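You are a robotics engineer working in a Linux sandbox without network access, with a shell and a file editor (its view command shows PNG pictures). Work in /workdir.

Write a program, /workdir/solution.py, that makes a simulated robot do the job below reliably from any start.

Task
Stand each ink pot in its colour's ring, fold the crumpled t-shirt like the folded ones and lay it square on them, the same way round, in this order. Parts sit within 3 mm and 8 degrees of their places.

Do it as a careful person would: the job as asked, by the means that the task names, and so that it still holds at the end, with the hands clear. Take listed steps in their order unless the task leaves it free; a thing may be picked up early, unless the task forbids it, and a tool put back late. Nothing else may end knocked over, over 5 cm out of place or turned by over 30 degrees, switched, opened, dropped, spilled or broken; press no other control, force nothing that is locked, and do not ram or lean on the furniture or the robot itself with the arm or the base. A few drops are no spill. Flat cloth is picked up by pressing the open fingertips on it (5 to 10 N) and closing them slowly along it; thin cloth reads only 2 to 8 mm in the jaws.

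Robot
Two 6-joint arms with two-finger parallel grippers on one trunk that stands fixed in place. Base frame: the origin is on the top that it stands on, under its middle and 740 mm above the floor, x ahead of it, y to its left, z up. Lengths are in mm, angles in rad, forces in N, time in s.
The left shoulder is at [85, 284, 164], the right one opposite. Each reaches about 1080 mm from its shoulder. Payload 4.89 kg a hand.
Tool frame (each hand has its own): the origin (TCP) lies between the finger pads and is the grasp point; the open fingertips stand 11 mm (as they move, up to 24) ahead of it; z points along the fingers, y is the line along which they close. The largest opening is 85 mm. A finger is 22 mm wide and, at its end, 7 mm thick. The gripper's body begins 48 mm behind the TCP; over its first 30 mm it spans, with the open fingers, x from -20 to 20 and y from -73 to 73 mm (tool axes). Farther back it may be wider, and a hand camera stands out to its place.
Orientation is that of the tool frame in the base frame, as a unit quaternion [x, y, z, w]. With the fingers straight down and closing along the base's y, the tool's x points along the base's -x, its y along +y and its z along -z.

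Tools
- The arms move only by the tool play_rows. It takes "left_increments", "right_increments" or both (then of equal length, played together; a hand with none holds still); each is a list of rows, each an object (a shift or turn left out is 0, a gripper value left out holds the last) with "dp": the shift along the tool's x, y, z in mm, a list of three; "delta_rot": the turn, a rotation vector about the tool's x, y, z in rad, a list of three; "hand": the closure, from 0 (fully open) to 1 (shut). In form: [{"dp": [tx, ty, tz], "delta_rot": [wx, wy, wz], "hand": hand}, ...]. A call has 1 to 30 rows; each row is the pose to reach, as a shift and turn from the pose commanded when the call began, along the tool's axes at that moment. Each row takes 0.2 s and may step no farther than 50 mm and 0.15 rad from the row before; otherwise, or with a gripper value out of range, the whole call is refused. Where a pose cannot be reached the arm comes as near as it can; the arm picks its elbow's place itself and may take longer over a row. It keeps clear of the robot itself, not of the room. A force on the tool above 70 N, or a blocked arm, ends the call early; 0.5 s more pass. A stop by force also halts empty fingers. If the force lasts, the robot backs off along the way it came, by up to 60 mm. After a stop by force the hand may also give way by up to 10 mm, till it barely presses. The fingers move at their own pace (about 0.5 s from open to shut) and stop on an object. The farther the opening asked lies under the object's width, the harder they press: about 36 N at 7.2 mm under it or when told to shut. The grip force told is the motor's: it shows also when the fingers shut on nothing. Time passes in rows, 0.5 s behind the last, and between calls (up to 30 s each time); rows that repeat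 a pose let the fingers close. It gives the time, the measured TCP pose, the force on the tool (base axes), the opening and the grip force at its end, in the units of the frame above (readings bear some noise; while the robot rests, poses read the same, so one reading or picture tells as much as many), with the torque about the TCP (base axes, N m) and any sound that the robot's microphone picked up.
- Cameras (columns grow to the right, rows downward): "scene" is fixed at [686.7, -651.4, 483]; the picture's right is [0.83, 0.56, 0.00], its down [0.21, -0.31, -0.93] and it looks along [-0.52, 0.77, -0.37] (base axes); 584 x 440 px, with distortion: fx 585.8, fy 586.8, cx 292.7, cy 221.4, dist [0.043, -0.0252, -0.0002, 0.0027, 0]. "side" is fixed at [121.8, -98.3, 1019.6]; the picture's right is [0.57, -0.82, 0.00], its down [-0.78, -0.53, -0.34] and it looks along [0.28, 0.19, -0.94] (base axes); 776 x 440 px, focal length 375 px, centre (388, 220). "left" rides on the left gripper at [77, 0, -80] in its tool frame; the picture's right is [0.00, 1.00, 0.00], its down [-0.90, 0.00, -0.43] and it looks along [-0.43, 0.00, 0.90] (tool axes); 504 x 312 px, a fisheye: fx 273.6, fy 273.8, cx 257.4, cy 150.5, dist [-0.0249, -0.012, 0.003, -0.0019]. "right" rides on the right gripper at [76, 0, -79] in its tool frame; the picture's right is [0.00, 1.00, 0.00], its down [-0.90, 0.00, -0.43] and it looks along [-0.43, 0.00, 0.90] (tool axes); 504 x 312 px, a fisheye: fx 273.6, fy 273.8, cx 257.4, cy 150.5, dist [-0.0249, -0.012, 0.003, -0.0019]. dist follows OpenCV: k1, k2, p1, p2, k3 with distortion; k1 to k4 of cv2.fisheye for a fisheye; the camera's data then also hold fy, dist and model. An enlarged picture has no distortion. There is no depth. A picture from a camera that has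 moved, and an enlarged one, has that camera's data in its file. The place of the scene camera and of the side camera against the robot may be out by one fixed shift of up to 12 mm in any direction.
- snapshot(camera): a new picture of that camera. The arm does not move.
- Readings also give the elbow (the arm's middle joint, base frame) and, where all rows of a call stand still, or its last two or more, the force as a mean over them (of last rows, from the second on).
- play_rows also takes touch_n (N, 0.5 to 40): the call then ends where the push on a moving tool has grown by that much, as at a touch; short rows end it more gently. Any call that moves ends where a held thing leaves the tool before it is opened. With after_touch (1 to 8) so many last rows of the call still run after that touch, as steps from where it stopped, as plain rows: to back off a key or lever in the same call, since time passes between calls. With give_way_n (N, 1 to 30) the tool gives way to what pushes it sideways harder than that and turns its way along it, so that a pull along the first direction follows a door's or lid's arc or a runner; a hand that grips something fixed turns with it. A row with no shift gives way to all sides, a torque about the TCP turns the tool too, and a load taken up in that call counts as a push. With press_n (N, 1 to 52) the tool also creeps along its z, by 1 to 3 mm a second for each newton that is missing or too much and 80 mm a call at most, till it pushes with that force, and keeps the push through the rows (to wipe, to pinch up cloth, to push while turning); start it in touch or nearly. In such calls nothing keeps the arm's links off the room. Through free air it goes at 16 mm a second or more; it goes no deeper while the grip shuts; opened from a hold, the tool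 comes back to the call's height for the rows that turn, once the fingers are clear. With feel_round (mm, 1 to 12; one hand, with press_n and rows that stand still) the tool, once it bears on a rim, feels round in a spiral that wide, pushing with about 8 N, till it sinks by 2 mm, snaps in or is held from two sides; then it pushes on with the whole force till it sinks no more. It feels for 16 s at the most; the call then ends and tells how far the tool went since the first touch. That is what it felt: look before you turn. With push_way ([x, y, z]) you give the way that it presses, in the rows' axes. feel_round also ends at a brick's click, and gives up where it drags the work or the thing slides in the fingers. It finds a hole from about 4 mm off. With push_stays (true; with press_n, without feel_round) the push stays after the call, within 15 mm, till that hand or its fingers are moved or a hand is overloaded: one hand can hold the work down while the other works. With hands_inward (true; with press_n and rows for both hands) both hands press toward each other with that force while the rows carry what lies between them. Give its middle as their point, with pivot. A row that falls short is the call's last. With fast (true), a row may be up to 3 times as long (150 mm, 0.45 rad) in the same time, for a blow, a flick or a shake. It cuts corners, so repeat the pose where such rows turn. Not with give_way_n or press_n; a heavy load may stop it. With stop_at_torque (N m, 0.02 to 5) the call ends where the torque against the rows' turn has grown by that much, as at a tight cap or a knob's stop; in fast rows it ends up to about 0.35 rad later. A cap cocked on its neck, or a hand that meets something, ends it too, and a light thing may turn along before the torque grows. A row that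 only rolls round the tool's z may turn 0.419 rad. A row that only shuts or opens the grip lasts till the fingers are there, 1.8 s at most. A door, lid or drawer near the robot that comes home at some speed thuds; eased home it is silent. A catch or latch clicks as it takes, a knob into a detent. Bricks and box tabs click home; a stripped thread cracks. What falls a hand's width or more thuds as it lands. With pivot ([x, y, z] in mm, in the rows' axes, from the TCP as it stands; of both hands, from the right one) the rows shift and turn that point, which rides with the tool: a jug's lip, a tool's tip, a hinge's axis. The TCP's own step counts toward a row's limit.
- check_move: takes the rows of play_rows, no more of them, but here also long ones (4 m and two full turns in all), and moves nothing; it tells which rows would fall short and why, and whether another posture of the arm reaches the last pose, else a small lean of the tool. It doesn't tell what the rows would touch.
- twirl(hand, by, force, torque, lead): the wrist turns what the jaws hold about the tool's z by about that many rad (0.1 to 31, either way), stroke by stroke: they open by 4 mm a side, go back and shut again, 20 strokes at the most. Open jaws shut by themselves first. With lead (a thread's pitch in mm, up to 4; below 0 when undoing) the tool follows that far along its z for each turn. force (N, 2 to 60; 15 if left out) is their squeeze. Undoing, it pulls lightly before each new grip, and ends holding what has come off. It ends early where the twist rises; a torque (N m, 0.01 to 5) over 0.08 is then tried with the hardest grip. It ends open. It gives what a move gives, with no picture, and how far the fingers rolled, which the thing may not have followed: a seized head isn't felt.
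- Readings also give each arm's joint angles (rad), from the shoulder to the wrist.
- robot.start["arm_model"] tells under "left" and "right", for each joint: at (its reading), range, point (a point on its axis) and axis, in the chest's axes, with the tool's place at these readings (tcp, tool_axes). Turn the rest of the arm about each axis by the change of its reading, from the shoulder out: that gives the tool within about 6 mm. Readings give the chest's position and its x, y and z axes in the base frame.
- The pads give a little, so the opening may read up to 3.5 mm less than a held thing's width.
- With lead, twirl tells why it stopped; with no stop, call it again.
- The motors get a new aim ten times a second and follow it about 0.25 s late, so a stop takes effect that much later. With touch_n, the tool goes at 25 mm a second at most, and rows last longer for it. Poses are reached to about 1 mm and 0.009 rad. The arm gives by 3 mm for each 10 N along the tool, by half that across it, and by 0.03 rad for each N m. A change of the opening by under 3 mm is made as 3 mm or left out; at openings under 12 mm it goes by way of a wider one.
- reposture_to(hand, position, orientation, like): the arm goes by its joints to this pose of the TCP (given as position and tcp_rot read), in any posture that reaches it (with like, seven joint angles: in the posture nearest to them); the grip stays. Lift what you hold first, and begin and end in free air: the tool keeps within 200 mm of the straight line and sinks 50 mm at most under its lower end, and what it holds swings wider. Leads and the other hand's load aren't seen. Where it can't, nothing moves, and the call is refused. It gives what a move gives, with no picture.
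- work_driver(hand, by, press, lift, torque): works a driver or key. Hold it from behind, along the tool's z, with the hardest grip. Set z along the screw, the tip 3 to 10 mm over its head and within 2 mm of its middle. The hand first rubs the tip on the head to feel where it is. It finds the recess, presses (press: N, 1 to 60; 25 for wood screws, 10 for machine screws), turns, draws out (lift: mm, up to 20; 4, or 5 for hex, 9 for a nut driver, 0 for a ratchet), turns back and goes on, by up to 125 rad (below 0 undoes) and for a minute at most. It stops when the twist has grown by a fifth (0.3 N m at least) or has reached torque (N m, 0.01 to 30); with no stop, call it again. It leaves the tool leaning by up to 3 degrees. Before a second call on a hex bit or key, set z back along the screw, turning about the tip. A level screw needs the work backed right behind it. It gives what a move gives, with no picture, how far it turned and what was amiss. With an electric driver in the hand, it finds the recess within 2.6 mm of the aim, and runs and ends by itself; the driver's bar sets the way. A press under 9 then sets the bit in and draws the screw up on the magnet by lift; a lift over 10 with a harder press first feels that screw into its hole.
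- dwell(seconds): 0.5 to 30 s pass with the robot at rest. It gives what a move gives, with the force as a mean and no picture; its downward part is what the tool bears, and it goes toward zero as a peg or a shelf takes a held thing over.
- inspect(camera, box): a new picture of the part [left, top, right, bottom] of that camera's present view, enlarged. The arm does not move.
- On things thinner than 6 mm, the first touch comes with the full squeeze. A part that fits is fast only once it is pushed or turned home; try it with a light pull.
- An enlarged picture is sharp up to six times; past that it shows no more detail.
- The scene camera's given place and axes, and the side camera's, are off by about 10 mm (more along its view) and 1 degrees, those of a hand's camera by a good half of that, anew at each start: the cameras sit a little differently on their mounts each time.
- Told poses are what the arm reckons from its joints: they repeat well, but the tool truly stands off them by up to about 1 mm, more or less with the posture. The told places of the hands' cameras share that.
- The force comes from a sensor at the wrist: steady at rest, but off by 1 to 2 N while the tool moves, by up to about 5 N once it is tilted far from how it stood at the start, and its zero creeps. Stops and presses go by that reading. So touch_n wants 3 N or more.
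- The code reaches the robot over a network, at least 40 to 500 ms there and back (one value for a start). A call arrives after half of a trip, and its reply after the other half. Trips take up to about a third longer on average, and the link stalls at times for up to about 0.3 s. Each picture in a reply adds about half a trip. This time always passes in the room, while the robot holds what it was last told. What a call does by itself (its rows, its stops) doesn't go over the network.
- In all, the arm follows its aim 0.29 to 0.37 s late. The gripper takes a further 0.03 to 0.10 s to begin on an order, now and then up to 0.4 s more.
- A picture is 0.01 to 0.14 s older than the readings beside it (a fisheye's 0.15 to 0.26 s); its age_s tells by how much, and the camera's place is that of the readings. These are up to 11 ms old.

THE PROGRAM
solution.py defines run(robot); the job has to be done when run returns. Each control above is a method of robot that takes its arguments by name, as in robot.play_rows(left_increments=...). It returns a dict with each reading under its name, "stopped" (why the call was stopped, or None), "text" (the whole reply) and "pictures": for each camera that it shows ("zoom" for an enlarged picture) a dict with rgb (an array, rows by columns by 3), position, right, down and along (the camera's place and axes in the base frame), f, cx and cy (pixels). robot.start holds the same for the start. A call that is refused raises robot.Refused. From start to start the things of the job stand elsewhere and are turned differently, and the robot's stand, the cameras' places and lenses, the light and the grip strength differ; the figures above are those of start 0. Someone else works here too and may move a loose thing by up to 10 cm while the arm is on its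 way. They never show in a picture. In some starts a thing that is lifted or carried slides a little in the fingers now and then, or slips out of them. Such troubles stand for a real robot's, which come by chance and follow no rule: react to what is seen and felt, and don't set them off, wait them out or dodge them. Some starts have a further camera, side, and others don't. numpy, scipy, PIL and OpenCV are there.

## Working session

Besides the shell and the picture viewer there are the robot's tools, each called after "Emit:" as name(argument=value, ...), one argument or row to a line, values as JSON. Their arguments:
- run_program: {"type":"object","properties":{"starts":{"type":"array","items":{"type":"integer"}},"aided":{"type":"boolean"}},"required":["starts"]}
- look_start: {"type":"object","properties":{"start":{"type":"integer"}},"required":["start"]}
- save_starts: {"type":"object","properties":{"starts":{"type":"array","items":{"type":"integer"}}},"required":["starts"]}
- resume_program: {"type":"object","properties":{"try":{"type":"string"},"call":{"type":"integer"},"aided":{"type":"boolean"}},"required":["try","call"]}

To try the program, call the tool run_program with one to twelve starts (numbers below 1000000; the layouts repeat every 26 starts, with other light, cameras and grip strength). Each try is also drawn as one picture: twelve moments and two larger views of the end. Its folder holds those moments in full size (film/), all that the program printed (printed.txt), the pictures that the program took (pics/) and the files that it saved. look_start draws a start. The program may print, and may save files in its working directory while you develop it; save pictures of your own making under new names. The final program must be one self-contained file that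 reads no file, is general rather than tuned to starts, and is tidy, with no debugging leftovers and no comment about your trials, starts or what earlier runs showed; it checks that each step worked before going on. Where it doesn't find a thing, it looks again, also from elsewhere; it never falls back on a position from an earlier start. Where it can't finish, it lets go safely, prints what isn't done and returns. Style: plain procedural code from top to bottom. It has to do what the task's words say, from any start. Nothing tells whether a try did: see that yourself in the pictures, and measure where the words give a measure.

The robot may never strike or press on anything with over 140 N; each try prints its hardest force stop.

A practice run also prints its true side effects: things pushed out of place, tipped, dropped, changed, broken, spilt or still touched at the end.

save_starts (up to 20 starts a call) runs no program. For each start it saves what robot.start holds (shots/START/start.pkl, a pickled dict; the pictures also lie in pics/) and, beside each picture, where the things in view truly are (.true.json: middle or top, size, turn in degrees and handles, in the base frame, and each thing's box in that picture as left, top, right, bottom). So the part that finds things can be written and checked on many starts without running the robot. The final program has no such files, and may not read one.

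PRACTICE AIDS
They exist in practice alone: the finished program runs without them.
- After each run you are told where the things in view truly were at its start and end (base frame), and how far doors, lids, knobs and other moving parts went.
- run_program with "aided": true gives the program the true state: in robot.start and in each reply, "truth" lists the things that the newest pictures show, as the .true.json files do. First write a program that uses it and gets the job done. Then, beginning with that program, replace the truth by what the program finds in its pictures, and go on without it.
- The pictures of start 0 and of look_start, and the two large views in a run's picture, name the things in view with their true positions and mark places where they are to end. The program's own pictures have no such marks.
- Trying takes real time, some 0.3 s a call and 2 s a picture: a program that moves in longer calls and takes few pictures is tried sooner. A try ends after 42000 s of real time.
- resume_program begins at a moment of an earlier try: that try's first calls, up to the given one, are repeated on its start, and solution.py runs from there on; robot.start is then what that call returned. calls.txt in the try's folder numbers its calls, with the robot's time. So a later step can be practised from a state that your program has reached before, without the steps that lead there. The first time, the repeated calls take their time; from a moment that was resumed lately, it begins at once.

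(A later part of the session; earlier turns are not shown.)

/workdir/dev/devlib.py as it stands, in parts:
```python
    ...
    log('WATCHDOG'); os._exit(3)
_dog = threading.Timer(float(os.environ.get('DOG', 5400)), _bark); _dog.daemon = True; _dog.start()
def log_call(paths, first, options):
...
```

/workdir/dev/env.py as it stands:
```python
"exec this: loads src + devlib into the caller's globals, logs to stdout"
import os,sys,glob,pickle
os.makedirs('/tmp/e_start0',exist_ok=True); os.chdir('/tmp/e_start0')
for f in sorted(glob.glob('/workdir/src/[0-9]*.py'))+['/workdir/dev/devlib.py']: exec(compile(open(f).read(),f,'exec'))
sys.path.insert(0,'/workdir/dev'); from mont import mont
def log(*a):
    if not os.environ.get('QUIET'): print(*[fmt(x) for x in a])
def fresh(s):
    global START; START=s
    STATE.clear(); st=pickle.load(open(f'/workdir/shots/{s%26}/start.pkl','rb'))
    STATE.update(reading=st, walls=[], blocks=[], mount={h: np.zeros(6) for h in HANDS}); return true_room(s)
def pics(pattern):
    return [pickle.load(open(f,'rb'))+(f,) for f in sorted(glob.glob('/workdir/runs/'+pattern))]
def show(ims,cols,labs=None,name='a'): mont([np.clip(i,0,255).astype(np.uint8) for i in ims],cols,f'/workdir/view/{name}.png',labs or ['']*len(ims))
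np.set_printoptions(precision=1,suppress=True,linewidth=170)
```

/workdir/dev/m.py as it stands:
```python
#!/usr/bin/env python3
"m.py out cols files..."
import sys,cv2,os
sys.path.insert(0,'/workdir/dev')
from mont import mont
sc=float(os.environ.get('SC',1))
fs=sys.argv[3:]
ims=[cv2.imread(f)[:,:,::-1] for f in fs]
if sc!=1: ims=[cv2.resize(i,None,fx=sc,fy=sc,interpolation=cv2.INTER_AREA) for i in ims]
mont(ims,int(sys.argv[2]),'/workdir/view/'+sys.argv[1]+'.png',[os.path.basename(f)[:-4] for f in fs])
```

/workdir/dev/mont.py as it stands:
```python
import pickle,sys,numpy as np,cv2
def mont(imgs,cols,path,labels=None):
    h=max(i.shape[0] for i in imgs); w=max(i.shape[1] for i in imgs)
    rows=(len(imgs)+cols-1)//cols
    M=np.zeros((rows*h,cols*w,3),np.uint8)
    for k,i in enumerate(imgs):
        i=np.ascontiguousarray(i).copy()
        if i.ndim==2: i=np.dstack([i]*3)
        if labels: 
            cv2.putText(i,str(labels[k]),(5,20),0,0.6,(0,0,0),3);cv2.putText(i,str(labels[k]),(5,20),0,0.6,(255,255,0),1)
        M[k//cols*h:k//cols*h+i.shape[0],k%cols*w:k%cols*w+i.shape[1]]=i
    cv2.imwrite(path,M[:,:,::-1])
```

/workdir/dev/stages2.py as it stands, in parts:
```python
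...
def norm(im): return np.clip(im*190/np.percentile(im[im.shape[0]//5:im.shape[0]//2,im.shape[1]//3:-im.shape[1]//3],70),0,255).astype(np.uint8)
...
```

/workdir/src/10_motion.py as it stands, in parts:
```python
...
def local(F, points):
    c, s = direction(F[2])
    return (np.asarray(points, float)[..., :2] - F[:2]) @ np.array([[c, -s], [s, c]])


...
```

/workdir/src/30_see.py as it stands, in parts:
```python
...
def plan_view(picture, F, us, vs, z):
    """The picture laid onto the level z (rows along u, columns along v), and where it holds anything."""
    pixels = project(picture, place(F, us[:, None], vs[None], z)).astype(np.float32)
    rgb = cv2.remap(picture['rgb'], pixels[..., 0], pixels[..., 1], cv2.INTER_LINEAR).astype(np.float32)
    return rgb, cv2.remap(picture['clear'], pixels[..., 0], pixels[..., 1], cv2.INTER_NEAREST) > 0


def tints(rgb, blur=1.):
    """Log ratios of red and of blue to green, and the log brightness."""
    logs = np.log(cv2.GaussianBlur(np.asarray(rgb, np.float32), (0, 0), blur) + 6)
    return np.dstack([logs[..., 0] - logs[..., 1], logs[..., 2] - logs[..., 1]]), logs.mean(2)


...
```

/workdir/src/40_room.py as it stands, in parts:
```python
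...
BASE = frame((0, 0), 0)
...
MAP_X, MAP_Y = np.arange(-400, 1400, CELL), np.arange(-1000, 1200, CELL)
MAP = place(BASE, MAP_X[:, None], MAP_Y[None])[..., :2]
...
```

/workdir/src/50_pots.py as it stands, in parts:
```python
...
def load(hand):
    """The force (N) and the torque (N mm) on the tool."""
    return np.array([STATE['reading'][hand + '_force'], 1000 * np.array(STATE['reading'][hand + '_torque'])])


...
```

```bash
cd /workdir; cat src/50_pots.py
```

```text
# ---------------------------------------------------------------- the rack and the ink pots

RINGS, PITCH, RING, RACK_TOP = 5, 54., 24., 19.
POT_TOP, CAP, POT_RADIUS, SEAT = 49., 15.3, 16., 5.       # SEAT: how much higher a pot stands in its ring
POT_OPENING, GRIP_HEIGHT, CARRY_HEIGHT, LOOK_HEIGHT = 48., 42., 112., 125.
STANDING, LYING, ON_RACK = range(3)  # how a pot may be found, the likeliest first
PALE, VIVID = 0.3, 0.55              # strengths of colour: wood passes for a pale orange, but not for a vivid one


def ring_places(rack):
    return place(rack, PITCH * (np.arange(RINGS) - (RINGS - 1) / 2), 0)[:, :2]


def find_rings(picture, rack, reach):
    """Ring number -> middle, for the rings that show well near where they are thought to be."""
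    fits = [fit_round(picture, ring, [(RING, RACK_TOP)], reach) for ring in ring_places(rack)]
    return {k: middle for k, (middle, share) in enumerate(fits) if share > 0.6}


def rack_through(rings, rack):
    """The rack's frame that best fits these rings; one ring only shifts it."""
    found, expected = np.array(list(rings.values())), ring_places(rack)[list(rings)]
    turn = 0. if len(rings) < 2 else wrap(heading(np.polyfit(list(rings), found, 1)[0]) - rack[2])
    return frame(found.mean(0) + spin(UP, turn)[:2, :2] @ (rack[:2] - expected.mean(0)), rack[2] + turn)


def calibrate(hand, sights, anchors):
    """Find how the hand's camera sits on its mount from pictures of the rings. sights: (picture, ring number -> middle);
    anchors: where the other hand found the rings. Returns the rings."""
    seen = [(picture, list(rings), project(picture, [at(middle, RACK_TOP) for middle in rings.values()])) for picture, rings in sights]
    known = sorted({k for _, numbers, _ in seen for k in numbers})

    def spots(mount):
        return [dict(zip(numbers, on_plane(mounted(picture, mount), pixels, RACK_TOP)[:, :2])) for picture, numbers, pixels in seen]

    def middles(views):
        return {k: np.mean([view[k] for view in views if k in view], 0) for k in known}

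    def misses(mount):
        views = spots(mount)
        mean = middles(views)
        return np.concatenate([view[k] - mean[k] for view in views for k in view] + [0.2 * (mean[k] - anchors[k]) for k in mean if k in anchors]
                              + [0.4 * mount / MOUNT_PLAY])

    fit = optimize.least_squares(misses, STATE['mount'][hand], loss='soft_l1', f_scale=0.7)
    log('mount', hand, fit.x[:3], fit.x[3:] * 10, 'rms x10', 10 * np.std(fit.fun[:-6]), [len(numbers) for _, numbers, _ in seen])  # DEV
    STATE['mount'][hand] = fit.x
    return middles(spots(fit.x))


def study_rack(hand, rack, anchors):
    """Look at the rings from three sides, which places them and shows how the camera sits. Returns the rings and the pictures."""
    tag('rack' + hand[0])  # DEV
    sights = []
    for turn, ranges in ((0, (400, 500, 600)), (70, (220, 320, 450, 580)), (-70, (220, 320, 450, 580)), (35, (300, 450)), (-35, (300, 450))):
        views = [viewpoint(hand, rack, outward(hand, rack) + turn, away, 12) for away in ranges]
        views = [view for cost, view in views if cost < 90]
        if len(sights) == 3 or not views:
            continue
        travel_alone(hand, views[0], opening=OPENING)
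        picture = take(hand)
        rings = find_rings(picture, rack, 18)
        if len(rings) > 2:
            sights.append((picture, rings))
            rack = rack if anchors else rack_through(rings, rack)
    if len(sights) < (1 if anchors else 2):
        return {}, []
    return calibrate(hand, sights, anchors), [mounted(picture, STATE['mount'][hand]) for picture, _ in sights]


def hues(picture, rgb):
    """The colours in part of a picture, as steps away from grey. Also tells what is darker than the top."""
    all_tints, all_lights = tints(picture['rgb'])
    bare = bare_mask(all_tints, picture['clear'] > 0)
    bare = bare if bare.any() else ~bare
    tint, light = tints(rgb, 0.7)
    return tint - np.median(all_tints[bare], 0) - [0.2, 0.1], light < np.median(all_lights[bare]) - 0.25


def ring_colour(pictures, ring):
    """The ring's hue as a unit vector, or zeros for black. Glare pales a colour, but leaves it bright."""
    offsets = np.arange(-30., 31)
    band = abs(np.hypot(offsets[:, None], offsets) - (RING - 3)) < 1
    views = [(picture, *plan_view(picture, frame(ring, 0), offsets, offsets, RACK_TOP)) for picture in pictures]
    samples = np.vstack([np.c_[hues(picture, rgb)[0][band & seen], rgb[band & seen].max(1)] for picture, rgb, seen in views] + [np.zeros(3)])
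    colour = samples[:, :2].mean(0)
    return unit(colour) * (np.linalg.norm(colour) > 0.5 or np.median(samples[:, 2]) > 180)


def coloured(picture, colour, middle, offsets, z, vivid):
    """Where the picture, laid onto the level z about `middle`, shows this colour, and where it shows anything."""
    rgb, seen = plan_view(picture, frame(middle, 0), offsets, offsets, z)
    hue, dark = hues(picture, rgb)
    strength = np.linalg.norm(hue, axis=2)
    off = wrap(heading(hue.T).T - heading(colour))                     # shade turns a hue one way only: orange toward red
    return seen & ((-16 < off) & (off < 38) & (strength > vivid) if colour.any() else dark & (strength < 0.16)), seen


def on_rack(points):
    return outside(points, STATE['rack'], RACK_HALF) < 8


def search_grid(near, reach, fallen):
    """Offsets from a place, the points that they lead to, and at which of those a pot can be."""
    offsets = np.arange(-reach - 20., reach + 20, 2)
    grid = place(frame(near, 0), offsets[:, None], offsets[None])[..., :2]
    return offsets, grid, (on_rack(grid) == fallen) & (on_table(grid) > -10) & (np.linalg.norm(grid, axis=2) > 60)


def fit_pot(picture, guess, fallen):
    """Where the pot near `guess` stands, and how well its outline agrees: above 0 if well enough. A fallen one may lean."""
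    middle, agreed = fit_round(picture, guess, [(CAP, POT_TOP + 12 * fallen), (POT_RADIUS, 12 * fallen)], 9)
    return middle, agreed - (0.2 if fallen else 0.58)


def find_pot(picture, colour, near, reach, fallen=False):
    """Where a pot of this colour stands within `reach` of a place, or None: on the table, or `fallen` onto the rack."""
    offsets, grid, possible = search_grid(near, reach, fallen)
    best = 0, None
    for vivid in (VIVID, PALE) if colour.any() and not fallen else (VIVID,):
        like = coloured(picture, colour, near, offsets, POT_TOP + 12 * fallen, vivid)[0]
        labels, _ = ndimage.label(possible & (cv2.filter2D(like.astype(np.float32), -1, disc(6) / disc(6).sum()) > 0.8))
        for k in 1 + np.argsort(-np.bincount(labels.ravel())[1:])[:5]:
            # The cap is the end of the patch that lies farthest from the camera, or lies just beyond it where glare has bleached it.
            patch = grid[labels == k]
            away = np.linalg.norm(patch - picture['position'][:2], axis=1)
            end = patch[away > away.max() - 10].mean(0)
            for beyond in (0, 24):
                middle, agreed = fit_pot(picture, end + beyond * unit(end - picture['position'][:2]), fallen)
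                if agreed - beyond / 480 > best[0] and on_rack(middle) == fallen:
                    best = agreed, middle
                if best[0] > 0.32:
                    return best[1]
        if best[0] > 0.17:
            break
    return best[1]


def find_lying(pictures, colour):
    """The middle of the patch of this colour that is most like a pot on its side in size, or None."""
    offsets, grid, possible = search_grid(STATE['rack'], 480, False)
    best = 0.7, None
    for picture in pictures:
        like, seen = coloured(picture, colour, STATE['rack'], offsets, POT_RADIUS, VIVID)
        labels, _ = ndimage.label(closed(opened(like & possible, 2), 7))           # the label parts the colour in two
        for k in 1 + np.argsort(-np.bincount(labels.ravel())[1:])[:5]:
            middle, sides, _ = cv2.minAreaRect(grid[labels == k].astype(np.float32))
            unlike = abs(np.log(np.add(sorted(sides), 2) / [2 * POT_RADIUS, POT_TOP])).sum()
            if unlike < best[0]:
                best = unlike, np.array(middle)
    log('lying', best[1], 'unlike x100', 100 * best[0])  # DEV
    return best[1]


def fit_lying(picture, guess):
    """The frame of the pot that lies near `guess`, with u toward its cap, or None. The cap is the narrower end."""
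    steps = colour_steps(picture, guess, POT_RADIUS, 65.)
    marks = np.array([(u, side * POT_RADIUS, side * 90) for side in (1, -1) for u in np.arange(-21, 22, 2)]
                     + [(side * POT_TOP / 2, v, 90 - side * 90) for side in (1, -1) for v in np.arange(-12, 13, 3)])
    places = place(frame(guess, 0), *np.meshgrid(*[np.arange(-24, 25)] * 2))[..., :2].reshape(-1, 2)
    best = -1, None
    for angle in range(0, 180, 4):
        outline = place(frame((0, 0), angle), marks[:, 0], marks[:, 1])[:, :2]
        scores = np.minimum(steps(places[:, None] + outline, direction(angle + marks[:, 2]), 2.), 3.).mean(1)
        if scores.max() > best[0]:
            best = scores.max(), frame(places[scores.argmax()], angle)
    F = best[1]
    edge, clear = nearest_edges(steps, place(F, marks[:, 0], marks[:, 1])[:, :2], direction(F[2] + marks[:, 2]))
    widths = edge[:22] + edge[22:44]
    log('  lies', F, 'score x10', 10 * best[0], 'agree', 100 * np.mean((abs(edge) < 2) & (clear > 0.3)), 'widths x10', np.round(10 * widths))  # DEV
    if np.mean((abs(edge) < 2) & (clear > 0.3)) < 0.65:
        return None
    return frame(F, F[2] + 180 * (np.median(widths[:6]) < np.median(widths[-6:])))


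def stands_in_ring(picture, colour, ring):
    """Whether a cap of this colour shows over the ring, in a picture taken from the side. The paler it is, the surer its outline must be."""
    offsets = np.arange(-24., 25)
    shows = []
    for vivid in (VIVID, PALE):
        like, seen = coloured(picture, colour, ring, offsets, POT_TOP + SEAT, vivid)
        cap = seen & (np.hypot(offsets[:, None], offsets) < CAP - 3)
        shows.append(cap.sum() > 100 and like[cap].mean() > 0.55)
        log('  in ring?', 100 * like[cap].sum() / max(cap.sum(), 1))  # DEV
    return shows[0] or fit_round(picture, ring, [(CAP, POT_TOP + SEAT)], 3)[1] > (0.62 if shows[1] else 0.75)


def over_ring(ring, R):
    """The pose from which the camera sees the ring past the pot in the hand."""
    return at(ring - 85 * max(R[2, 0], 0) * unit(R[:2, 0]), LOOK_HEIGHT + 10), R


def finger_cost(spot, yaw, pitch, opening, neighbours):
    """How cramped the open fingers are between the neighbours."""
    fingers = [frame(spot[:2] + side * (opening / 2 + 7) * direction(yaw + 90), yaw) for side in (1, -1)]
    gap = min((outside(neighbours[:, :2], F, [11 + abs(pitch) / 3, 7]) - neighbours[:, 2]).min() for F in fingers)
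    return max(18 - gap, 0) ** 2 / 3


def plan_pot(pot, ring, neighbours, hands):
    """The cost, the hand, and its rotations at the pot and at the ring, that leave most room to the fingers and the arm.
    There is no rotation at the ring for a pot that is first stood on a free spot: one that is hard to get at, or may lean."""
    options = []
    yaws = np.arange(0, 360, 10)
    at_ring = STATE['rack'][2] + np.array([0, 20, -20, 40, -40, 180, 160, 200, 140, 220])
    for hand in hands:
        for pitch in (0, 18, -18, -32, -45, -56):
            costs = []
            for spot, turns in ((pot, yaws), (ring, at_ring)):
                R = np.array([down(yaw, pitch) for yaw in turns])
                stops = [[at(spot, z)] * len(R) for z in (GRIP_HEIGHT, LOOK_HEIGHT)] + [[over_ring(ring, r)[0] for r in R]] * (spot is ring)
                room = np.min([room_alone(hand, np.array(p), R) for p in stops], axis=0)
                costs.append(crowding(room) + abs(wrap(turns - outward(hand, spot))) ** 2 / 1500 + abs(pitch) + 12 * (hand != hands[0]))
            costs[0] += [finger_cost(pot, yaw, pitch, POT_OPENING, neighbours) for yaw in yaws]
            total = costs[0][:, None] + costs[1] + abs(wrap(yaws[:, None] - at_ring)) / 20 + abs(wrap(2 * (at_ring - at_ring[0]))) / 10
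            i, j = np.unravel_index(total.argmin(), total.shape)
            options.append((costs[0].min() + 200, hand, down(yaws[costs[0].argmin()], pitch), None))
            if not on_rack(pot):
                options.append((total.min(), hand, down(yaws[i], pitch), down(at_ring[j], pitch)))
    log('pot plan', [(o[0], o[1][0], np.degrees(np.arcsin(o[2][2, 0])), o[3] is not None) for o in sorted(options, key=lambda o: o[0])[:3]])  # DEV
    return min(options, key=lambda option: option[0])


def plan_lying(F, neighbours, hands):
    """The cost, the hand, its pose at a lying pot, the pot's width there, and the pitch at which to put the pot down.
    A quarter turn in pitch stands it up; where there is no room for that, it is first laid on a free spot."""
    grips = [(0, -45, 90), (0, -58, 90), (180, 45, -90), (180, 32, -90)] + [(turn, pitch, 0) for turn in (0, 90, 180, 270) for pitch in (0, -32, -50)]
    options = []
    for hand in hands:
        for turn, pitch, righting in grips:
            p, R = tip_pose(place(F, -10. * bool(righting), 0, 3.), down(F[2] + turn, pitch))
            size = POT_TOP if turn % 180 else 2 * POT_RADIUS
            room = room_alone(hand, [p, at(p, LOOK_HEIGHT)], [R, R]).min()
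            cost = crowding(room) + finger_cost(p, F[2] + turn, pitch, size + 16, neighbours) + (0 if righting else 90 + abs(pitch))
            options.append((cost, hand, (p, R), size, pitch + righting))
    return min(options, key=lambda option: option[0])


def neighbours_of(k, pots, heap):
    """What the fingers must keep off near pot k, as x, y and radius."""
    others = [at(pot, POT_RADIUS) for n, pot in pots.items() if n != k and pot is not None]
    if on_rack(pots[k]):
        rack = [at(ring, POT_RADIUS) for ring in ring_places(STATE['rack']) if distance(ring, pots[k]) > RING]
    else:
        rack = place(STATE['rack'], *np.meshgrid(np.arange(-130, 131, 20), (-22, 22)), 4.).reshape(-1, 3)
    return np.vstack([rack, np.c_[heap, np.full(len(heap), 4.)]] + others)


def search_pots(hands, colours, wanted, tried):
    """Look about the rack for these pots, from place after place. Returns the likeliest sighting of each: ring number -> (posture, place).
    A sighting counts for less each time that it has been tried in vain."""
    tag('search')  # DEV
    sightings, pictures = {k: [] for k in wanted}, []

    def note(k, posture, spot):
        if spot is not None:
            sightings[k].append((posture + 3 * sum((n, how) == (k, posture) and distance(there, spot) < 30 for n, how, there in tried), posture, spot))

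    for u, v in ((0, 0), (0, 170), (0, -170), (-170, 100), (170, 100), (-170, -100), (170, -100)):
        if not wanted:
            break
        target = place(STATE['rack'], u, v)
        cost, view, hand = min(((*viewpoint(hand, target, outward(hand, target), 400, 12), hand) for hand in hands), key=lambda o: o[0])
        if cost < 90:
            travel_alone(hand, view, opening=OPENING)
            pictures.append(take(hand))
            for k in wanted:
                note(k, STANDING, find_pot(pictures[-1], colours[k], target, 350))
            wanted = [k for k in wanted if all(doubt for doubt, _, _ in sightings[k])]
    for k in wanted:
        note(k, LYING, find_lying(pictures, colours[k]))
        for picture in pictures[:3]:
            note(k, ON_RACK, find_pot(picture, colours[k], STATE['rack'], 170, True))
    return {k: min(found, key=lambda sighting: sighting[0])[1:] for k, found in sightings.items() if found}


def pick_pot(k, hands, colours, pots, heap):
    """Close in on pot k, looking again on the way, and grip it. Returns the hand and its rotation for the ring, or None."""
    tag('pot')  # DEV
    cost, hand, R, R_ring = plan_pot(pots[k], ring_places(STATE['rack'])[k], neighbours_of(k, pots, heap), hands)
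    if cost > 500:
        raise GiveUp('an ink pot is out of reach')
    fallen = bool(on_rack(pots[k]))
    grip = GRIP_HEIGHT + 10 * fallen
    opening = POT_OPENING + 14 * fallen
    travel_alone(hand, (at(pots[k], LOOK_HEIGHT + 20 * fallen), R), CARRY_HEIGHT, opening)
    for height in (grip + 40 + 10 * fallen, grip):
        picture, expected = take(hand), pots[k]
        picture['clear'] = finger_mask(picture, width(hand))           # this close, the pot is in front of the rest of the robot
        middle, agreed = fit_pot(picture, expected, fallen) if height == grip else (None, 0)
        pots[k] = middle if agreed > 0.15 else find_pot(picture, colours[k], expected, 130, fallen)
        log('pot', k, pots[k], 'truth', dev_pot(pots[k]))  # DEV
        if pots[k] is None or distance(pots[k], expected) > 15:
            move({hand: [(at(pose(hand)[0], LOOK_HEIGHT), R)]})
            return None
        over, there = (at(pots[k], pose(hand)[0][2]), R), (at(pots[k], height), R)
        why = move({hand: [over, there, there]}, 30) if height > grip else move({hand: [over, there]}, 14, touch_n=6)
        if why:
            break
    if not why:
        jaws([hand], 0)
    if why or abs(width(hand) - 2 * POT_RADIUS) > 3.5 + 5 * fallen:
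        leave_pot(hand)
        pots[k] = None
        return None
    return hand, R_ring


def holds_pot(hand):
    return width(hand) > POT_RADIUS


def carry(hand, goal):
    travel({hand: goal, other_hand(hand): rest_pose(other_hand(hand))}, CARRY_HEIGHT, slowness=2)


def leave_pot(hand):
    """Open the fingers, if they are shut, and lift them clear."""
    p, R = pose(hand)
    shut = STATE['reading'][hand + '_finger_force'] > 5
    move({hand: [(p, R), (at(p, max(p[2], LOOK_HEIGHT)), R)]}, openings={hand: max(POT_OPENING, width(hand) + 16 * shut)})


def load(hand):
    """The force (N) and the torque (N mm) on the tool."""
    return np.array([STATE['reading'][hand + '_force'], 1000 * np.array(STATE['reading'][hand + '_torque'])])


def lower_into(hand, aim, R):
    """Lower the held pot till it bears. Where that is on the rim, step away from the side that bears it. Returns whether it went in."""
    seated, free, lift = GRIP_HEIGHT + SEAT, load(hand), 0
    for _ in range(8):
        move({hand: [(at(aim, pose(hand)[0][2] + lift), R), (at(aim, seated - 8), R)]}, 14, touch_n=6)
        p = pose(hand)[0]
        if not holds_pot(hand) or not 8 < p[2] - seated < 26:
            return holds_pot(hand) and p[2] - seated <= 8
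        play({hand: [(p - 4 * UP, R)] * 3})
        force, torque = load(hand) - free
        log('   bears', force, torque, 'at', (np.cross(UP, torque) - GRIP_HEIGHT * force)[:2] / max(force[2], 1))  # DEV
        lift = 7 * (force[2] > 3)                                      # a pot that no longer bears has slid past the rim
        aim = aim - 1.3 * unit((np.cross(UP, torque) - GRIP_HEIGHT * force)[:2]) if lift else pose(hand)[0][:2]
    return False


def seat_pot(hand, k, colour, R):
    """Carry the held pot to ring k and lower it in. Returns whether it went in; the fingers stay shut."""
    tag('ring')  # DEV
    for _ in range(3):
        ring = ring_places(STATE['rack'])[k]
        carry(hand, over_ring(ring, R))
        if not holds_pot(hand):
            return False
        picture = take(hand)
        ring, agreed = fit_round(picture, ring, [(RING, RACK_TOP)], 6)
        log('ring', k, ring, 'expected', ring_places(STATE['rack'])[k], 'colour off x10', 10 * np.linalg.norm(ring_colour([picture], ring) - colour))  # DEV
        if agreed > 0.5 and np.linalg.norm(ring_colour([picture], ring) - colour) < 0.7:
            STATE['rack'] = rack_through({k: ring}, STATE['rack'])
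            ring = ring + dev_offset(k)  # DEV
            return holds_pot(hand) and lower_into(hand, ring, R)
        refind_rack(hand)
    return False


def refind_rack(hand):
    """The rack is not where it was: find it from higher up."""
    tag('rack')  # DEV
    old = STATE['rack']
    carry(hand, viewpoint(hand, old, outward(hand, old), 420, 15)[1])
    picture = take(hand)
    bare, seen, _ = overview([picture])
    rack = find_rack(ndimage.binary_fill_holes(closed(seen & ~bare & (on_table(MAP) > 12), 3)), bare)
    for guess in [old] if rack is None else [frame(rack, old[2] + wrap(2 * (rack[2] - old[2])) / 2), old]:
        rings = find_rings(picture, guess, 16)
        if rings:
            STATE['rack'] = rack_through(rings, guess)
            return


def put_pot_down(hand, neighbours, pitch):
    """Put the held pot on a free spot beside the rack, with the fingers at this pitch. Returns the spot."""
    p, R = pose(hand)
    spots = place(STATE['rack'], *np.meshgrid(np.arange(-200, 201, 25), (-180, -150, -120, -90, 90, 120, 150, 180)), 30.).reshape(-1, 3)
    gaps = (np.linalg.norm(spots[:, None, :2] - neighbours[:, :2], axis=2) - neighbours[:, 2]).min(1)
    options = []
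    for turn in range(-90, 91, 30):
        turned = np.tile(down(heading(R[:, 1]) - 90 + turn, pitch), (len(spots), 1, 1))
        room = np.min([room_alone(hand, spots, turned), room_alone(hand, spots + 82 * UP, turned), gaps - 35, on_table(spots) - 60], axis=0)
        cost = crowding(room) + np.linalg.norm(spots - p, axis=1) / 10 + abs(turn) / 10
        options.append((cost.min(), spots[cost.argmin()], turned[0]))
    _, spot, R = min(options, key=lambda option: option[0])
    carry(hand, (at(spot, CARRY_HEIGHT), R))
    if holds_pot(hand):
        move({hand: [(at(spot, 16), R)]}, 14, touch_n=5)
    return spot[:2]


def right_pot(near, hands, neighbours):
    """Look straight down at a pot that lies on its side, take it, and put it down on a free spot, upright if the grip allows."""
    tag('lying')  # DEV
    cost, view, hand = min(((*viewpoint(hand, near, outward(hand, near) + turn, 240), hand) for hand in hands for turn in (0, 60, -60)), key=lambda o: o[0])
    if cost > 90:
        return
    travel_alone(hand, view, opening=OPENING)
    picture = take(hand)
    column, row = project(picture, at(near, POT_RADIUS))
    F = fit_lying(take(hand, [int(column - 80), int(row - 70), int(column + 80), int(row + 70)]), near)
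    if F is None:
        return
    cost, hand, (p, R), size, pitch = plan_lying(F, neighbours, hands)
    log('lying plan', F, cost, hand, heading(R[:, 1]) - 90 - F[2], np.degrees(np.arcsin(R[2, 0])), size, pitch)  # DEV
    if cost > 400:
        raise GiveUp('an ink pot has fallen over out of reach')
    travel_alone(hand, (at(p, CARRY_HEIGHT), R), CARRY_HEIGHT, size + 16)
    if move({hand: [(p, R)]}, 14, touch_n=6) is None:
        jaws([hand], 0)
        if abs(width(hand) - size) < 3.5:
            put_pot_down(hand, neighbours, pitch)
    leave_pot(hand)


def check_pots(hands, colours):
    """The numbers of the rings in which the right pot is seen to stand."""
    tag('check')  # DEV
    standing = set()
    for side in (1, -1):
        target = place(STATE['rack'], 0, side * 200)
        cost, view, hand = min(((*viewpoint(hand, target, STATE['rack'][2] + turn, 360, 9), hand) for hand in hands for turn in (0, 180)), key=lambda o: o[0])
        if cost < 90 and len(standing) < RINGS:
            travel_alone(hand, view, opening=OPENING)
            picture = take(hand)
            standing |= {k for k, ring in enumerate(ring_places(STATE['rack'])) if stands_in_ring(picture, colours[k], ring)}
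    return standing


def move_pots(hands, colours, pots, heap):
    """Bring these pots (ring number -> place, or None) to their rings."""
    tried, postures = [], dict.fromkeys(pots, STANDING)
    for _ in range(3 * len(pots) + 5):
        for k, sighting in search_pots(hands, colours, [k for k in pots if pots[k] is None], tried).items():
            postures[k], pots[k] = sighting
        pots = {k: pot for k, pot in pots.items() if pot is not None}
        if not pots:
            return
        # Fallen pots come first, then those with most room about them.
        k = max(pots, key=lambda k: 400 * (postures[k] != STANDING) - 200 * (sum(n == k for n, _, _ in tried) // 2)
                + min([distance(pots[k], pots[n]) for n in pots if n != k] + [200]))
        tried.append((k, postures[k], pots[k]))
        log('TRY', k, postures[k], pots[k])  # DEV
        standing = [pots.get(n, ring) for n, ring in enumerate(ring_places(STATE['rack'])) if n != k]
        STATE['blocks'] = [(STATE['rack'], RACK_HALF, RACK_TOP)] + [(frame(pot, 0), 12., POT_TOP + SEAT) for pot in standing]
        if postures[k] == LYING:
            right_pot(pots[k], hands, neighbours_of(k, pots, heap))
            pots[k] = None
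            continue
        grip = pick_pot(k, hands, colours, pots, heap)
        if grip is None:
            continue
        hand, R = grip
        if R is not None and seat_pot(hand, k, colours[k], R):
            del pots[k]
        else:
            spot = put_pot_down(hand, neighbours_of(k, pots, heap), np.degrees(np.arcsin(pose(hand)[1][2, 0]))) if holds_pot(hand) else None
            postures[k], pots[k] = STANDING, spot if holds_pot(hand) else None
        leave_pot(hand)


def stand_pots(pictures, rack, heap):
    """Stand each pot in the ring of its colour."""
    hands, anchors, close = [], {}, []
    for hand in sorted(HANDS, key=lambda hand: distance(rack, FOOT[hand])):
        rings, views = study_rack(hand, rack, anchors)
        if rings and not anchors:
            anchors, rack = rings, rack_through(rings, rack)
        hands, close = hands + [hand] * (len(views) > 1), close + views
    if not anchors:
        raise GiveUp('the rings of the rack were not found')
    STATE.update(rack=rack, calibrated=hands)
    colours = [ring_colour(close, ring) for ring in ring_places(rack)]
    pots = dict.fromkeys(range(RINGS))
    for picture in close + [mounted(picture, STATE['mount'][picture['hand']]) for picture in pictures]:
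        pots.update({k: find_pot(picture, colours[k], rack, 400) for k in pots if pots[k] is None})
    log('colours x10', [10 * c for c in colours], 'pots', pots)  # DEV
    if dev_skip('pots'): return  # DEV
    dev_topple(hands, colours, pots, heap)  # DEV
    for _ in range(2):
        move_pots(hands, colours, pots, heap)
        pots = dict.fromkeys(set(range(RINGS)) - check_pots(hands, colours))
        if not pots:
            return
    raise GiveUp(f'{len(pots)} of the ink pots could not be stood in their rings')
```

```bash
cd /workdir; sed -i "s/os.environ.get('DOG', 5400)/os.environ.get('DOG', 9000)/" dev/devlib.py; head -30 runs/040_start182/log.txt | cut -c1-230; echo; grep -vE "^   round|TEXT" runs/040_start237/log.txt | head -90 | cut -c1-230; SC=0.75 python3 dev/m.py a 3 runs/040_start182/my/00[1-5]_survey.png runs/040_start237/my/00[1-4]_*.png
```

```text
   travel room 92.0
  #1 t=2.1 real=7 rows=6  l:[405, 400, 485] e=0 F=[-0.4, -0.5, -1.9]  w=85.1 r:[375, -180, 485] e=1 F=[-0.1, -0.4, -0.4]  w=85.1  
  pic my/001_survey call 2
  pic my/002_survey call 3
rack [0.9, [380.0, -172.0, 0.0]]
patches [[-0.5, 545.0, 1028.4, np.False_, 408.3], [-0.8, 644.7, -176.5, np.False_, 475.0]]
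edges [] walls [[180.0, 235.0]]
   travel room 92.0
  #4 t=8.3 real=34 rows=9  l:[425, 729, 260] e=3 F=[0.2, -0.2, -0.2]  w=85.1 r:[616, -188, 460] e=3 F=[0.3, -0.4, -0.4]  w=85.1  
  pic my/003_survey call 5
rack [0.9, [380.0, -172.0, 0.0]]
patches [[-0.5, 545.0, 1028.4, np.False_, 408.3], [-0.6, 876.8, -417.0, np.False_, 6189.8], [-0.8, 647.6, 687.3, np.False_, 250.9]]
edges [] walls [[180.0, 235.0]]
   travel room 92.0
  #6 t=13.5 real=56 rows=6  l:[429, 728, 259] e=2 F=[-0.3, 0.1, -0.3]  w=85.1 r:[766, -418, 449] e=1 F=[0.0, -0.4, 0.2]  w=85.1  
  pic my/004_survey call 7
rack [0.9, [380.0, -172.0, 0.0]]
patches [[-0.5, 545.0, 1028.4, np.False_, 408.3], [-0.8, 955.1, -342.8, np.False_, 9447.7], [-0.8, 647.6, 687.3, np.False_, 250.9]]
edges [] walls [[180.0, 235.0]]
   travel room 92.0
  #8 t=18.7 real=76 rows=11  l:[452, 795, 326] e=193 F=[0.7, 0.2, 0.5]  w=80.8 r:[659, -579, 378] e=300 F=[0.3, -0.3, -0.1]  w=85.1 stopped in row 7 (left hand): the force on the tool passed its limit at 94 N (th 
  TEXT time_s: 18.7 | left_position: [452.5, 794.7, 326.5] | left_tcp_rot: [-0.426, 0.904, -0.004, 0.014] | left_force: [0.7, 0.2, 0.5] | left_torque: [-0.01, 0.09, 0.0] | left_width: 80.8 | left_finger_force: 4.4 | left_ ... l's 
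  pic my/005_survey call 9
rack [0.9, [380.0, -172.0, 0.0]]
patches [[-0.7, 437.9, 771.8, np.True_, 244.3], [-0.8, 955.0, -343.0, np.False_, 9445.4]]
edges [] walls [[180.0, 235.0]]
   travel room 92.0
  #10 t=25.3 real=103 rows=12  l:[426, 728, 261] e=2 F=[0.3, 0.6, 0.0]  w=76.3 r:[427, -135, 305] e=3 F=[-0.3, -0.6, -0.7]  w=85.1  
  pic my/006_rackr call 11
   round [267.0, -177.5] grow -1.1 share 100.0

   travel room 63.5
  #1 t=3.0 real=10 rows=11  l:[404, 400, 485] e=1 F=[-1.0, -0.2, 0.2]  w=85.3 r:[375, -180, 485] e=0 F=[-0.1, -0.7, -0.2]  w=85.3  
  pic my/001_survey call 2
  pic my/002_survey call 3
rack [0.9, [316.0, -332.0, 0.0]]
patches [[-0.7, 314.6, 59.5, np.True_, 371.0], [-0.9, 307.1, 471.2, np.True_, 393.0]]
edges [[0.5, 520.7], [90.5, 674.1]] walls [[180.0, 235.0]]
   travel room 75.0
  #4 t=8.7 real=35 rows=9  l:[448, 586, 354] e=172 F=[-0.5, -0.5, 0.3]  w=85.3 r:[375, -264, 376] e=88 F=[-0.2, -0.7, -0.2]  w=85.3 stopped in row 8 (left hand): the arm was blocked (forearm on something outside) 
  pic my/003_rackr call 5
   travel room 78.2
  #6 t=10.9 real=45 rows=10  l:[449, 588, 346] e=166 F=[-0.7, -0.3, 0.4]  w=85.3 r:[372, -263, 352] e=235 F=[-0.5, -0.7, -0.1]  w=85.3 stopped in row 3 (left hand): the arm was blocked (forearm on something outside) 
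  pic my/004_rackr call 7
   travel room 92.0
  #8 t=13.2 real=55 rows=9  l:[449, 588, 338] e=162 F=[-0.9, 0.2, 0.2]  w=85.3 r:[375, -275, 330] e=228 F=[0.2, -1.4, -0.2]  w=85.3 stopped in row 3 (left hand): the arm was blocked (forearm on something outside) 
  pic my/005_rackr call 9
mount right [-3.8, 1.7, 0.3] [-3.1, -1.8, -0.5] rms x10 0.5 [5, 5, 5]
   travel room 35.6
  #10 t=17.9 real=73 rows=18  l:[259, -139, 238] e=1 F=[-1.2, 1.2, 2.1]  w=85.3 r:[428, -728, 260] e=0 F=[0.1, 0.0, 0.0]  w=85.3  
  pic my/006_rackl call 11
   travel room 33.2
  #12 t=21.3 real=89 rows=11  l:[382, -325, 124] e=1 F=[-1.5, -0.2, 0.9]  w=85.3 r:[428, -728, 260] e=0 F=[-0.2, 0.1, -0.1]  w=85.3  
  pic my/007_rackl call 13
   travel room 31.2
  #14 t=23.4 real=98 rows=5  l:[359, -322, 208] e=1 F=[-1.3, -0.1, 0.6]  w=85.3 r:[428, -728, 261] e=1 F=[0.2, 0.4, 0.1]  w=85.3  
  pic my/008_rackl call 15
mount left [-4.4, -5.8, -1.3] [-8.7, 8.0, 2.8] rms x10 1.7 [5, 4, 4]
colours x10 [[0.0, -0.0], [-10.0, -0.4], [-6.2, -7.8], [5.7, -8.2], [9.9, -1.3]] pots {0: [260.0, -155.1], 1: [406.1, -146.9], 2: [207.5, -232.4], 3: [211.4, -73.4], 4: [134.7, -289.7]}
TRY 1 0 [406.1, -146.9]
pot plan [[37.4, 'r', 18.0, True], [65.4, 'r', 32.0, True], [69.4, 'r', -18.0, True]]
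   travel room 35.6
  #16 t=31.4 real=131 rows=27  l:[580, 564, 250] e=225 F=[-0.4, 0.2, 0.3]  w=85.3 r:[459, -240, 146] e=109 F=[-0.5, 0.2, 0.0]  w=47.9 stopped in row 25 (left hand): the arm was blocked (forearm on something outside 
  pic my/009_pot call 17
pot 1 [405.5, -147.1] truth None
  #18 t=34.0 real=143 rows=8  r:[406, -147, 82] e=1 F=[-0.3, -0.7, -0.2]  w=47.9  
  pic my/010_pot call 19
pot 1 [408.3, -149.1] truth None
  #20 t=36.9 real=155 rows=4 {'touch_n': 6} r:[408, -149, 42] e=0 F=[-0.2, -0.7, 0.1] [0.09, -0.07, -0.03] w=47.9  
  #21 t=38.7 real=165 rows=1  r:[408, -149, 42] e=0 F=[0.0, -0.7, -0.1]  w=31.6  
   travel room 47.0
  #22 t=40.8 real=174 rows=12  l:[570, 565, 250] e=217 F=[-0.3, 1.2, -0.3]  w=85.3 r:[408, -149, 69] e=217 F=[-0.4, -0.7, 0.0]  w=31.6 stopped in row 3 (left hand): the arm was blocked (forearm on something outside) 
  pic my/011_ring call 23
ring 1 [272.2, -327.9] expected [272.1, -324.6] colour off x10 0.4
  #24 t=51.4 real=222 rows=20 {'touch_n': 6} r:[272, -327, 60] e=21 F=[-0.1, -0.8, 1.0] [0.11, -0.11, -0.02] w=31.6 stopped in row 19 (right hand): the force on the tool changed by as much as was  
  #25 t=52.8 real=229 rows=3  r:[272, -327, 60] e=4 F=[-2.8, 0.5, 13.5]  w=31.6  
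   bears [-2.4, 1.2, 13.5] [-130.0, 240.0, -40.0] at [-10.3, -13.4]
  #26 t=54.3 real=235 rows=3 {'touch_n': 6} r:[272, -327, 60] e=21 F=[0.7, -1.0, 0.9] [0.13, -0.03, -0.05] w=31.6 stopped in row 2 (right hand): the force on the tool changed by as much as was a 
  #27 t=55.7 real=241 rows=3  r:[273, -327, 60] e=4 F=[-1.5, 0.4, 9.8]  w=31.6  
   bears [-1.1, 1.1, 9.8] [-40.0, 260.0, -70.0] at [-21.8, -8.8]
  #28 t=57.3 real=248 rows=3 {'touch_n': 6} r:[275, -326, 58] e=19 F=[-0.3, -0.8, 0.0] [0.12, -0.11, -0.06] w=31.6 stopped in row 3 (right hand): the force on the tool changed by as much as was a 
  #29 t=58.7 real=255 rows=3  r:[275, -326, 54] e=0 F=[-0.1, -0.7, 0.1]  w=31.6  
   bears [0.3, 0.0, 0.1] [0.0, 40.0, -30.0] at [-52.6, 0.0]
  #30 t=60.3 real=262 rows=3 {'touch_n': 6} r:[274, -326, 47] e=8 F=[-0.5, -0.8, 0.6] [0.11, -0.11, -0.05] w=31.6 stopped in row 3 (right hand): the force on the tool changed by as much as was a 
  #31 t=61.9 real=268 rows=3  r:[274, -327, 124] e=1 F=[-0.1, -0.2, 0.0]  w=48.3  
TRY 3 0 [211.4, -73.4]
pot plan [[3.2, 'r', 0.0, True], [39.2, 'r', 18.0, True], [69.2, 'r', 32.0, True]]
   travel room 30.8
  #32 t=65.4 real=279 rows=19  l:[562, 567, 251] e=210 F=[-0.6, 0.2, -0.2]  w=85.3 r:[475, -182, 258] e=314 F=[0.0, -0.1, 0.0]  w=48.3 stopped in row 10 (left hand): the arm was blocked (forearm on something outside 
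  pic my/012_pot call 33
pot 3 None truth None
  #34 t=67.1 real=287 rows=3  r:[474, -182, 125] e=0 F=[-0.1, 0.0, 0.1]  w=48.3  
   travel room 53.9
  #35 t=69.0 real=292 rows=6  l:[554, 568, 251] e=204 F=[-0.4, 0.9, 0.1]  w=85.3 r:[466, -193, 140] e=219 F=[-0.7, -0.3, 0.1]  w=85.3 stopped in row 3 (left hand): the arm was blocked (forearm on something outside) 
  pic my/013_search call 36
   travel room 77.9
  #37 t=70.4 real=299 rows=5  l:[546, 581, 252] e=189 F=[-0.5, -0.1, 0.2]  w=85.3 r:[459, -186, 155] e=189 F=[0.1, -0.1, 0.1]  w=85.3 stopped in row 3 (left hand): the arm was blocked (forearm on something outside) 
  pic my/014_search call 38
   travel room 38.0
  #39 t=71.9 real=307 rows=9  l:[545, 581, 252] e=189 F=[-0.4, -0.4, 0.5]  w=85.3 r:[462, -201, 160] e=353 F=[-0.2, 0.3, -0.1]  w=85.3 stopped in row 2 (left hand): the arm was blocked (forearm on something outside) 
  pic my/015_search call 40
   travel room 43.1
  #41 t=73.2 real=314 rows=7  l:[544, 582, 252] e=187 F=[-0.4, -0.1, 0.1]  w=85.3 r:[452, -190, 164] e=269 F=[0.1, -0.2, -0.2]  w=85.3 stopped in row 2 (left hand): the arm was blocked (forearm on something outside) 
  pic my/016_search call 42
   travel room 69.9
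  #43 t=75.3 real=323 rows=5  l:[543, 570, 252] e=197 F=[-0.1, 0.1, -0.2]  w=85.3 r:[457, -192, 168] e=164 F=[0.0, -0.1, 0.1]  w=85.3 stopped in row 2 (left hand): the arm was blocked (forearm on something outside) 
  pic my/017_search call 44
   travel room 38.0
  #45 t=76.9 real=330 rows=8  l:[537, 583, 253] e=182 F=[-0.2, -0.2, 0.1]  w=85.3 r:[447, -221, 179] e=305 F=[0.3, 0.3, 0.0]  w=85.3 stopped in row 3 (left hand): the arm was blocked (forearm on something outside) 
  pic my/018_search call 46
   travel room 41.0
  #47 t=79.0 real=339 rows=6  l:[535, 572, 252] e=190 F=[0.1, 0.1, -0.4]  w=85.3 r:[453, -224, 182] e=257 F=[0.2, -0.5, -0.1]  w=85.3 stopped in row 2 (left hand): the arm was blocked (forearm on something outside) 
  pic my/019_search call 48
lying [205.6, -73.0] unlike x100 28.6
TRY 3 1 [205.6, -73.0]
   travel room 66.2
  #49 t=81.7 real=349 rows=6  l:[528, 572, 253] e=186 F=[-0.6, 0.3, -0.2]  w=85.3 r:[436, -207, 177] e=243 F=[-0.5, -0.3, -0.5]  w=85.3 stopped in row 3 (left hand): the arm was blocked (forearm on something outside) 
  pic my/020_lying call 50
GAVE UP -26 is not a number from 0 to 312
  #51 t=83.4 real=356 rows=1  l:[528, 572, 253] e=0 F=[-1.0, 0.3, -0.2]  w=60.5 r:[436, -207, 177] e=0 F=[-0.7, -0.5, -0.3]  w=60.5  
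  #52 t=84.4 real=360 rows=1  l:[528, 572, 253] e=0 F=[-0.5, 0.6, -0.3]  w=60.5 r:[436, -207, 177] e=0 F=[-0.8, -0.2, -0.1]  w=60.5  
```

View /workdir/view/a.png

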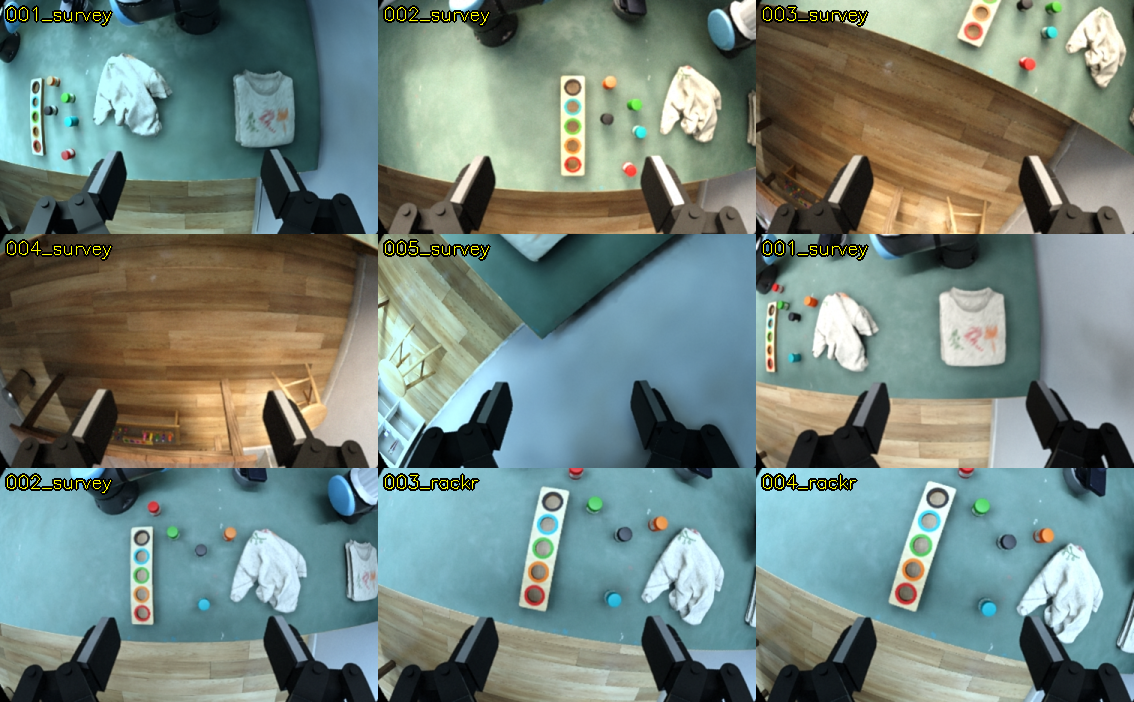

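```bash
cd /workdir; cat > dev/t_cast.py <<'E'
import os; os.environ['QUIET']='1'
exec(open('/workdir/dev/env.py').read())
rows=[]
for run in sorted(glob.glob('/workdir/runs/0[34][0-9]_start*')):
    fs=sorted(glob.glob(run+'/my/00[12]_survey.pkl'))
    if len(fs)<2: continue
    s=int(run.split('start')[-1]); T=fresh(s); t=local(T,MAP)
    for f in fs:
        p=pickle.load(open(f,'rb'))[0]
        rgb,seen=plan_view(p,BASE,MAP_X,MAP_Y,5.); tint,light=tints(rgb,0.8); seen=ndimage.binary_erosion(seen,iterations=3)&(np.linalg.norm(MAP-p['position'][:2],axis=2)<900)
        reg=dict(table=(t[...,0]>150)&(t[...,0]<555)&((abs(t[...,1]-440)<40)|(abs(t[...,1]+300)<60)|(abs(t[...,1]-770)<30)),
                 pile=(abs(t[...,0]-320)<40)&(abs(t[...,1]-615)<70), floor=(abs(t[...,0]-670)<60)&(t[...,1]<560), wall=(abs(t[...,1]-920)<60)&(abs(t[...,0]-300)<250))
        r=dict(s=s,hand=p['hand'],f=f)
        for k,m in reg.items():
            m=m&seen; r[k]=np.r_[np.median(tint[m],0),np.median(light[m])] if m.sum()>80 else np.full(3,np.nan)
            if k in('floor','wall'): r[k+'t']=np.median(abs(light-cv2.GaussianBlur(light,(0,0),3))[m]) if m.sum()>80 else np.nan
        rows.append(r)
pickle.dump(rows,open('/tmp/cast.pkl','wb'))
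np.set_printoptions(precision=2)
pc=lambda a: np.nanpercentile(a,[0,5,50,95,100],axis=0).T
for k in ('table','pile','floor','wall'):
    A=np.array([r[k] for r in rows]); print(k,np.isfinite(A[:,0]).sum()); print(pc(A))
    if k!='table':
        D=A-np.array([r['table'] for r in rows]); print(' rel'); print(pc(np.c_[D,D[:,0]-D[:,1],D[:,:2].mean(1)]))
for k in ('floort','wallt'): print(k,100*pc(np.array([r[k] for r in rows])))
for r in rows:
    if r['s'] in (182,237): print(r['s'],r['hand'],*[r[k] for k in ('table','pile','floor','wall')])
E
export OMP_NUM_THREADS=1; python3 dev/t_cast.py
```

```text
table 144
[[-0.47 -0.27 -0.19 -0.13 -0.09]
 [-0.26 -0.19 -0.11 -0.03  0.06]
 [ 4.02  4.35  4.78  5.1   5.2 ]]
pile 137
[[-0.26 -0.03  0.03  0.08  0.11]
 [-0.24 -0.18 -0.09 -0.01  0.06]
 [ 4.    4.49  5.06  5.35  5.56]]
 rel
[[ 0.14  0.18  0.23  0.27  0.3 ]
 [-0.03 -0.02  0.02  0.04  0.08]
 [-0.58 -0.29  0.32  0.53  0.69]
 [ 0.07  0.15  0.21  0.27  0.31]
 [ 0.09  0.1   0.12  0.15  0.16]]
floor 144
[[-0.08  0.11  0.19  0.27  0.31]
 [-0.5  -0.42 -0.3  -0.2  -0.13]
 [ 4.17  4.4   4.8   5.12  5.43]]
 rel
[[ 0.27  0.32  0.38  0.48  0.53]
 [-0.3  -0.27 -0.19 -0.14 -0.13]
 [-0.56 -0.31  0.02  0.36  0.54]
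 [ 0.4   0.48  0.58  0.74  0.82]
 [ 0.03  0.07  0.1   0.12  0.14]]
wall 66
[[-0.31 -0.1  -0.02  0.02  0.11]
 [-0.11 -0.06  0.    0.08  0.13]
 [ 4.67  4.72  4.97  5.26  5.45]]
 rel
[[ 0.11  0.13  0.17  0.22  0.26]
 [ 0.03  0.09  0.11  0.14  0.16]
 [-0.06  0.05  0.26  0.47  0.62]
 [-0.03  0.    0.06  0.12  0.2 ]
 [ 0.11  0.12  0.14  0.17  0.18]]
floort [1.66 1.93 2.68 3.26 4.01]
wallt [0.19 0.21 0.33 0.54 0.76]
182 left [-0.47  0.02  4.78] [-0.26  0.04  4.98] [-0.08 -0.19  4.5 ] [-0.31  0.13  4.84]
182 right [-0.15 -0.16  4.87] [ 0.06 -0.18  4.55] [ 0.26 -0.42  4.47] [nan nan nan]
237 left [-0.22 -0.04  5.03] [ 0.   -0.04  5.33] [ 0.12 -0.21  5.15] [-0.07  0.05  5.1 ]
237 right [-0.37  0.06  4.89] [-0.14  0.06  5.29] [-0.01 -0.13  4.99] [nan nan nan]
```

```bash
cd /workdir; ls runs/040_start185/my | grep -E "carry|hang" | grep png; ls runs/040_start211/my runs/040_start207/my | grep hang | grep png; python3 - <<'E'
import cv2,numpy as np,glob
rows=[]
for s,names in ((185,['carry6','carry9','carry10']),(211,['hang']),(207,['hang'])):
    for n in names:
        fs=sorted(glob.glob(f'/workdir/runs/040_start{s}/my/*_{n}*.png'))
        ims=[cv2.resize(cv2.imread(f),(300,300)) for f in fs][:3]
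        ims+=[0*ims[0]]*(3-len(ims)); r=np.vstack(ims); cv2.putText(r,f'{s} {n}',(3,15),0,.5,(0,255,255)); rows.append(r)
cv2.imwrite('/workdir/view/a.png',np.hstack(rows))
E
```

```text
028_hang.png
040_carry6_scene.png
041_carry6.png
042_carry6.png
043_carry9_scene.png
044_carry9.png
045_carry9.png
046_carry10_scene.png
047_carry10.png
048_carry10.png
028_hang.png
040_hang_scene.png
041_hang.png
042_hang.png
028_hang.png
040_hang_scene.png
041_hang.png
042_hang.png
```

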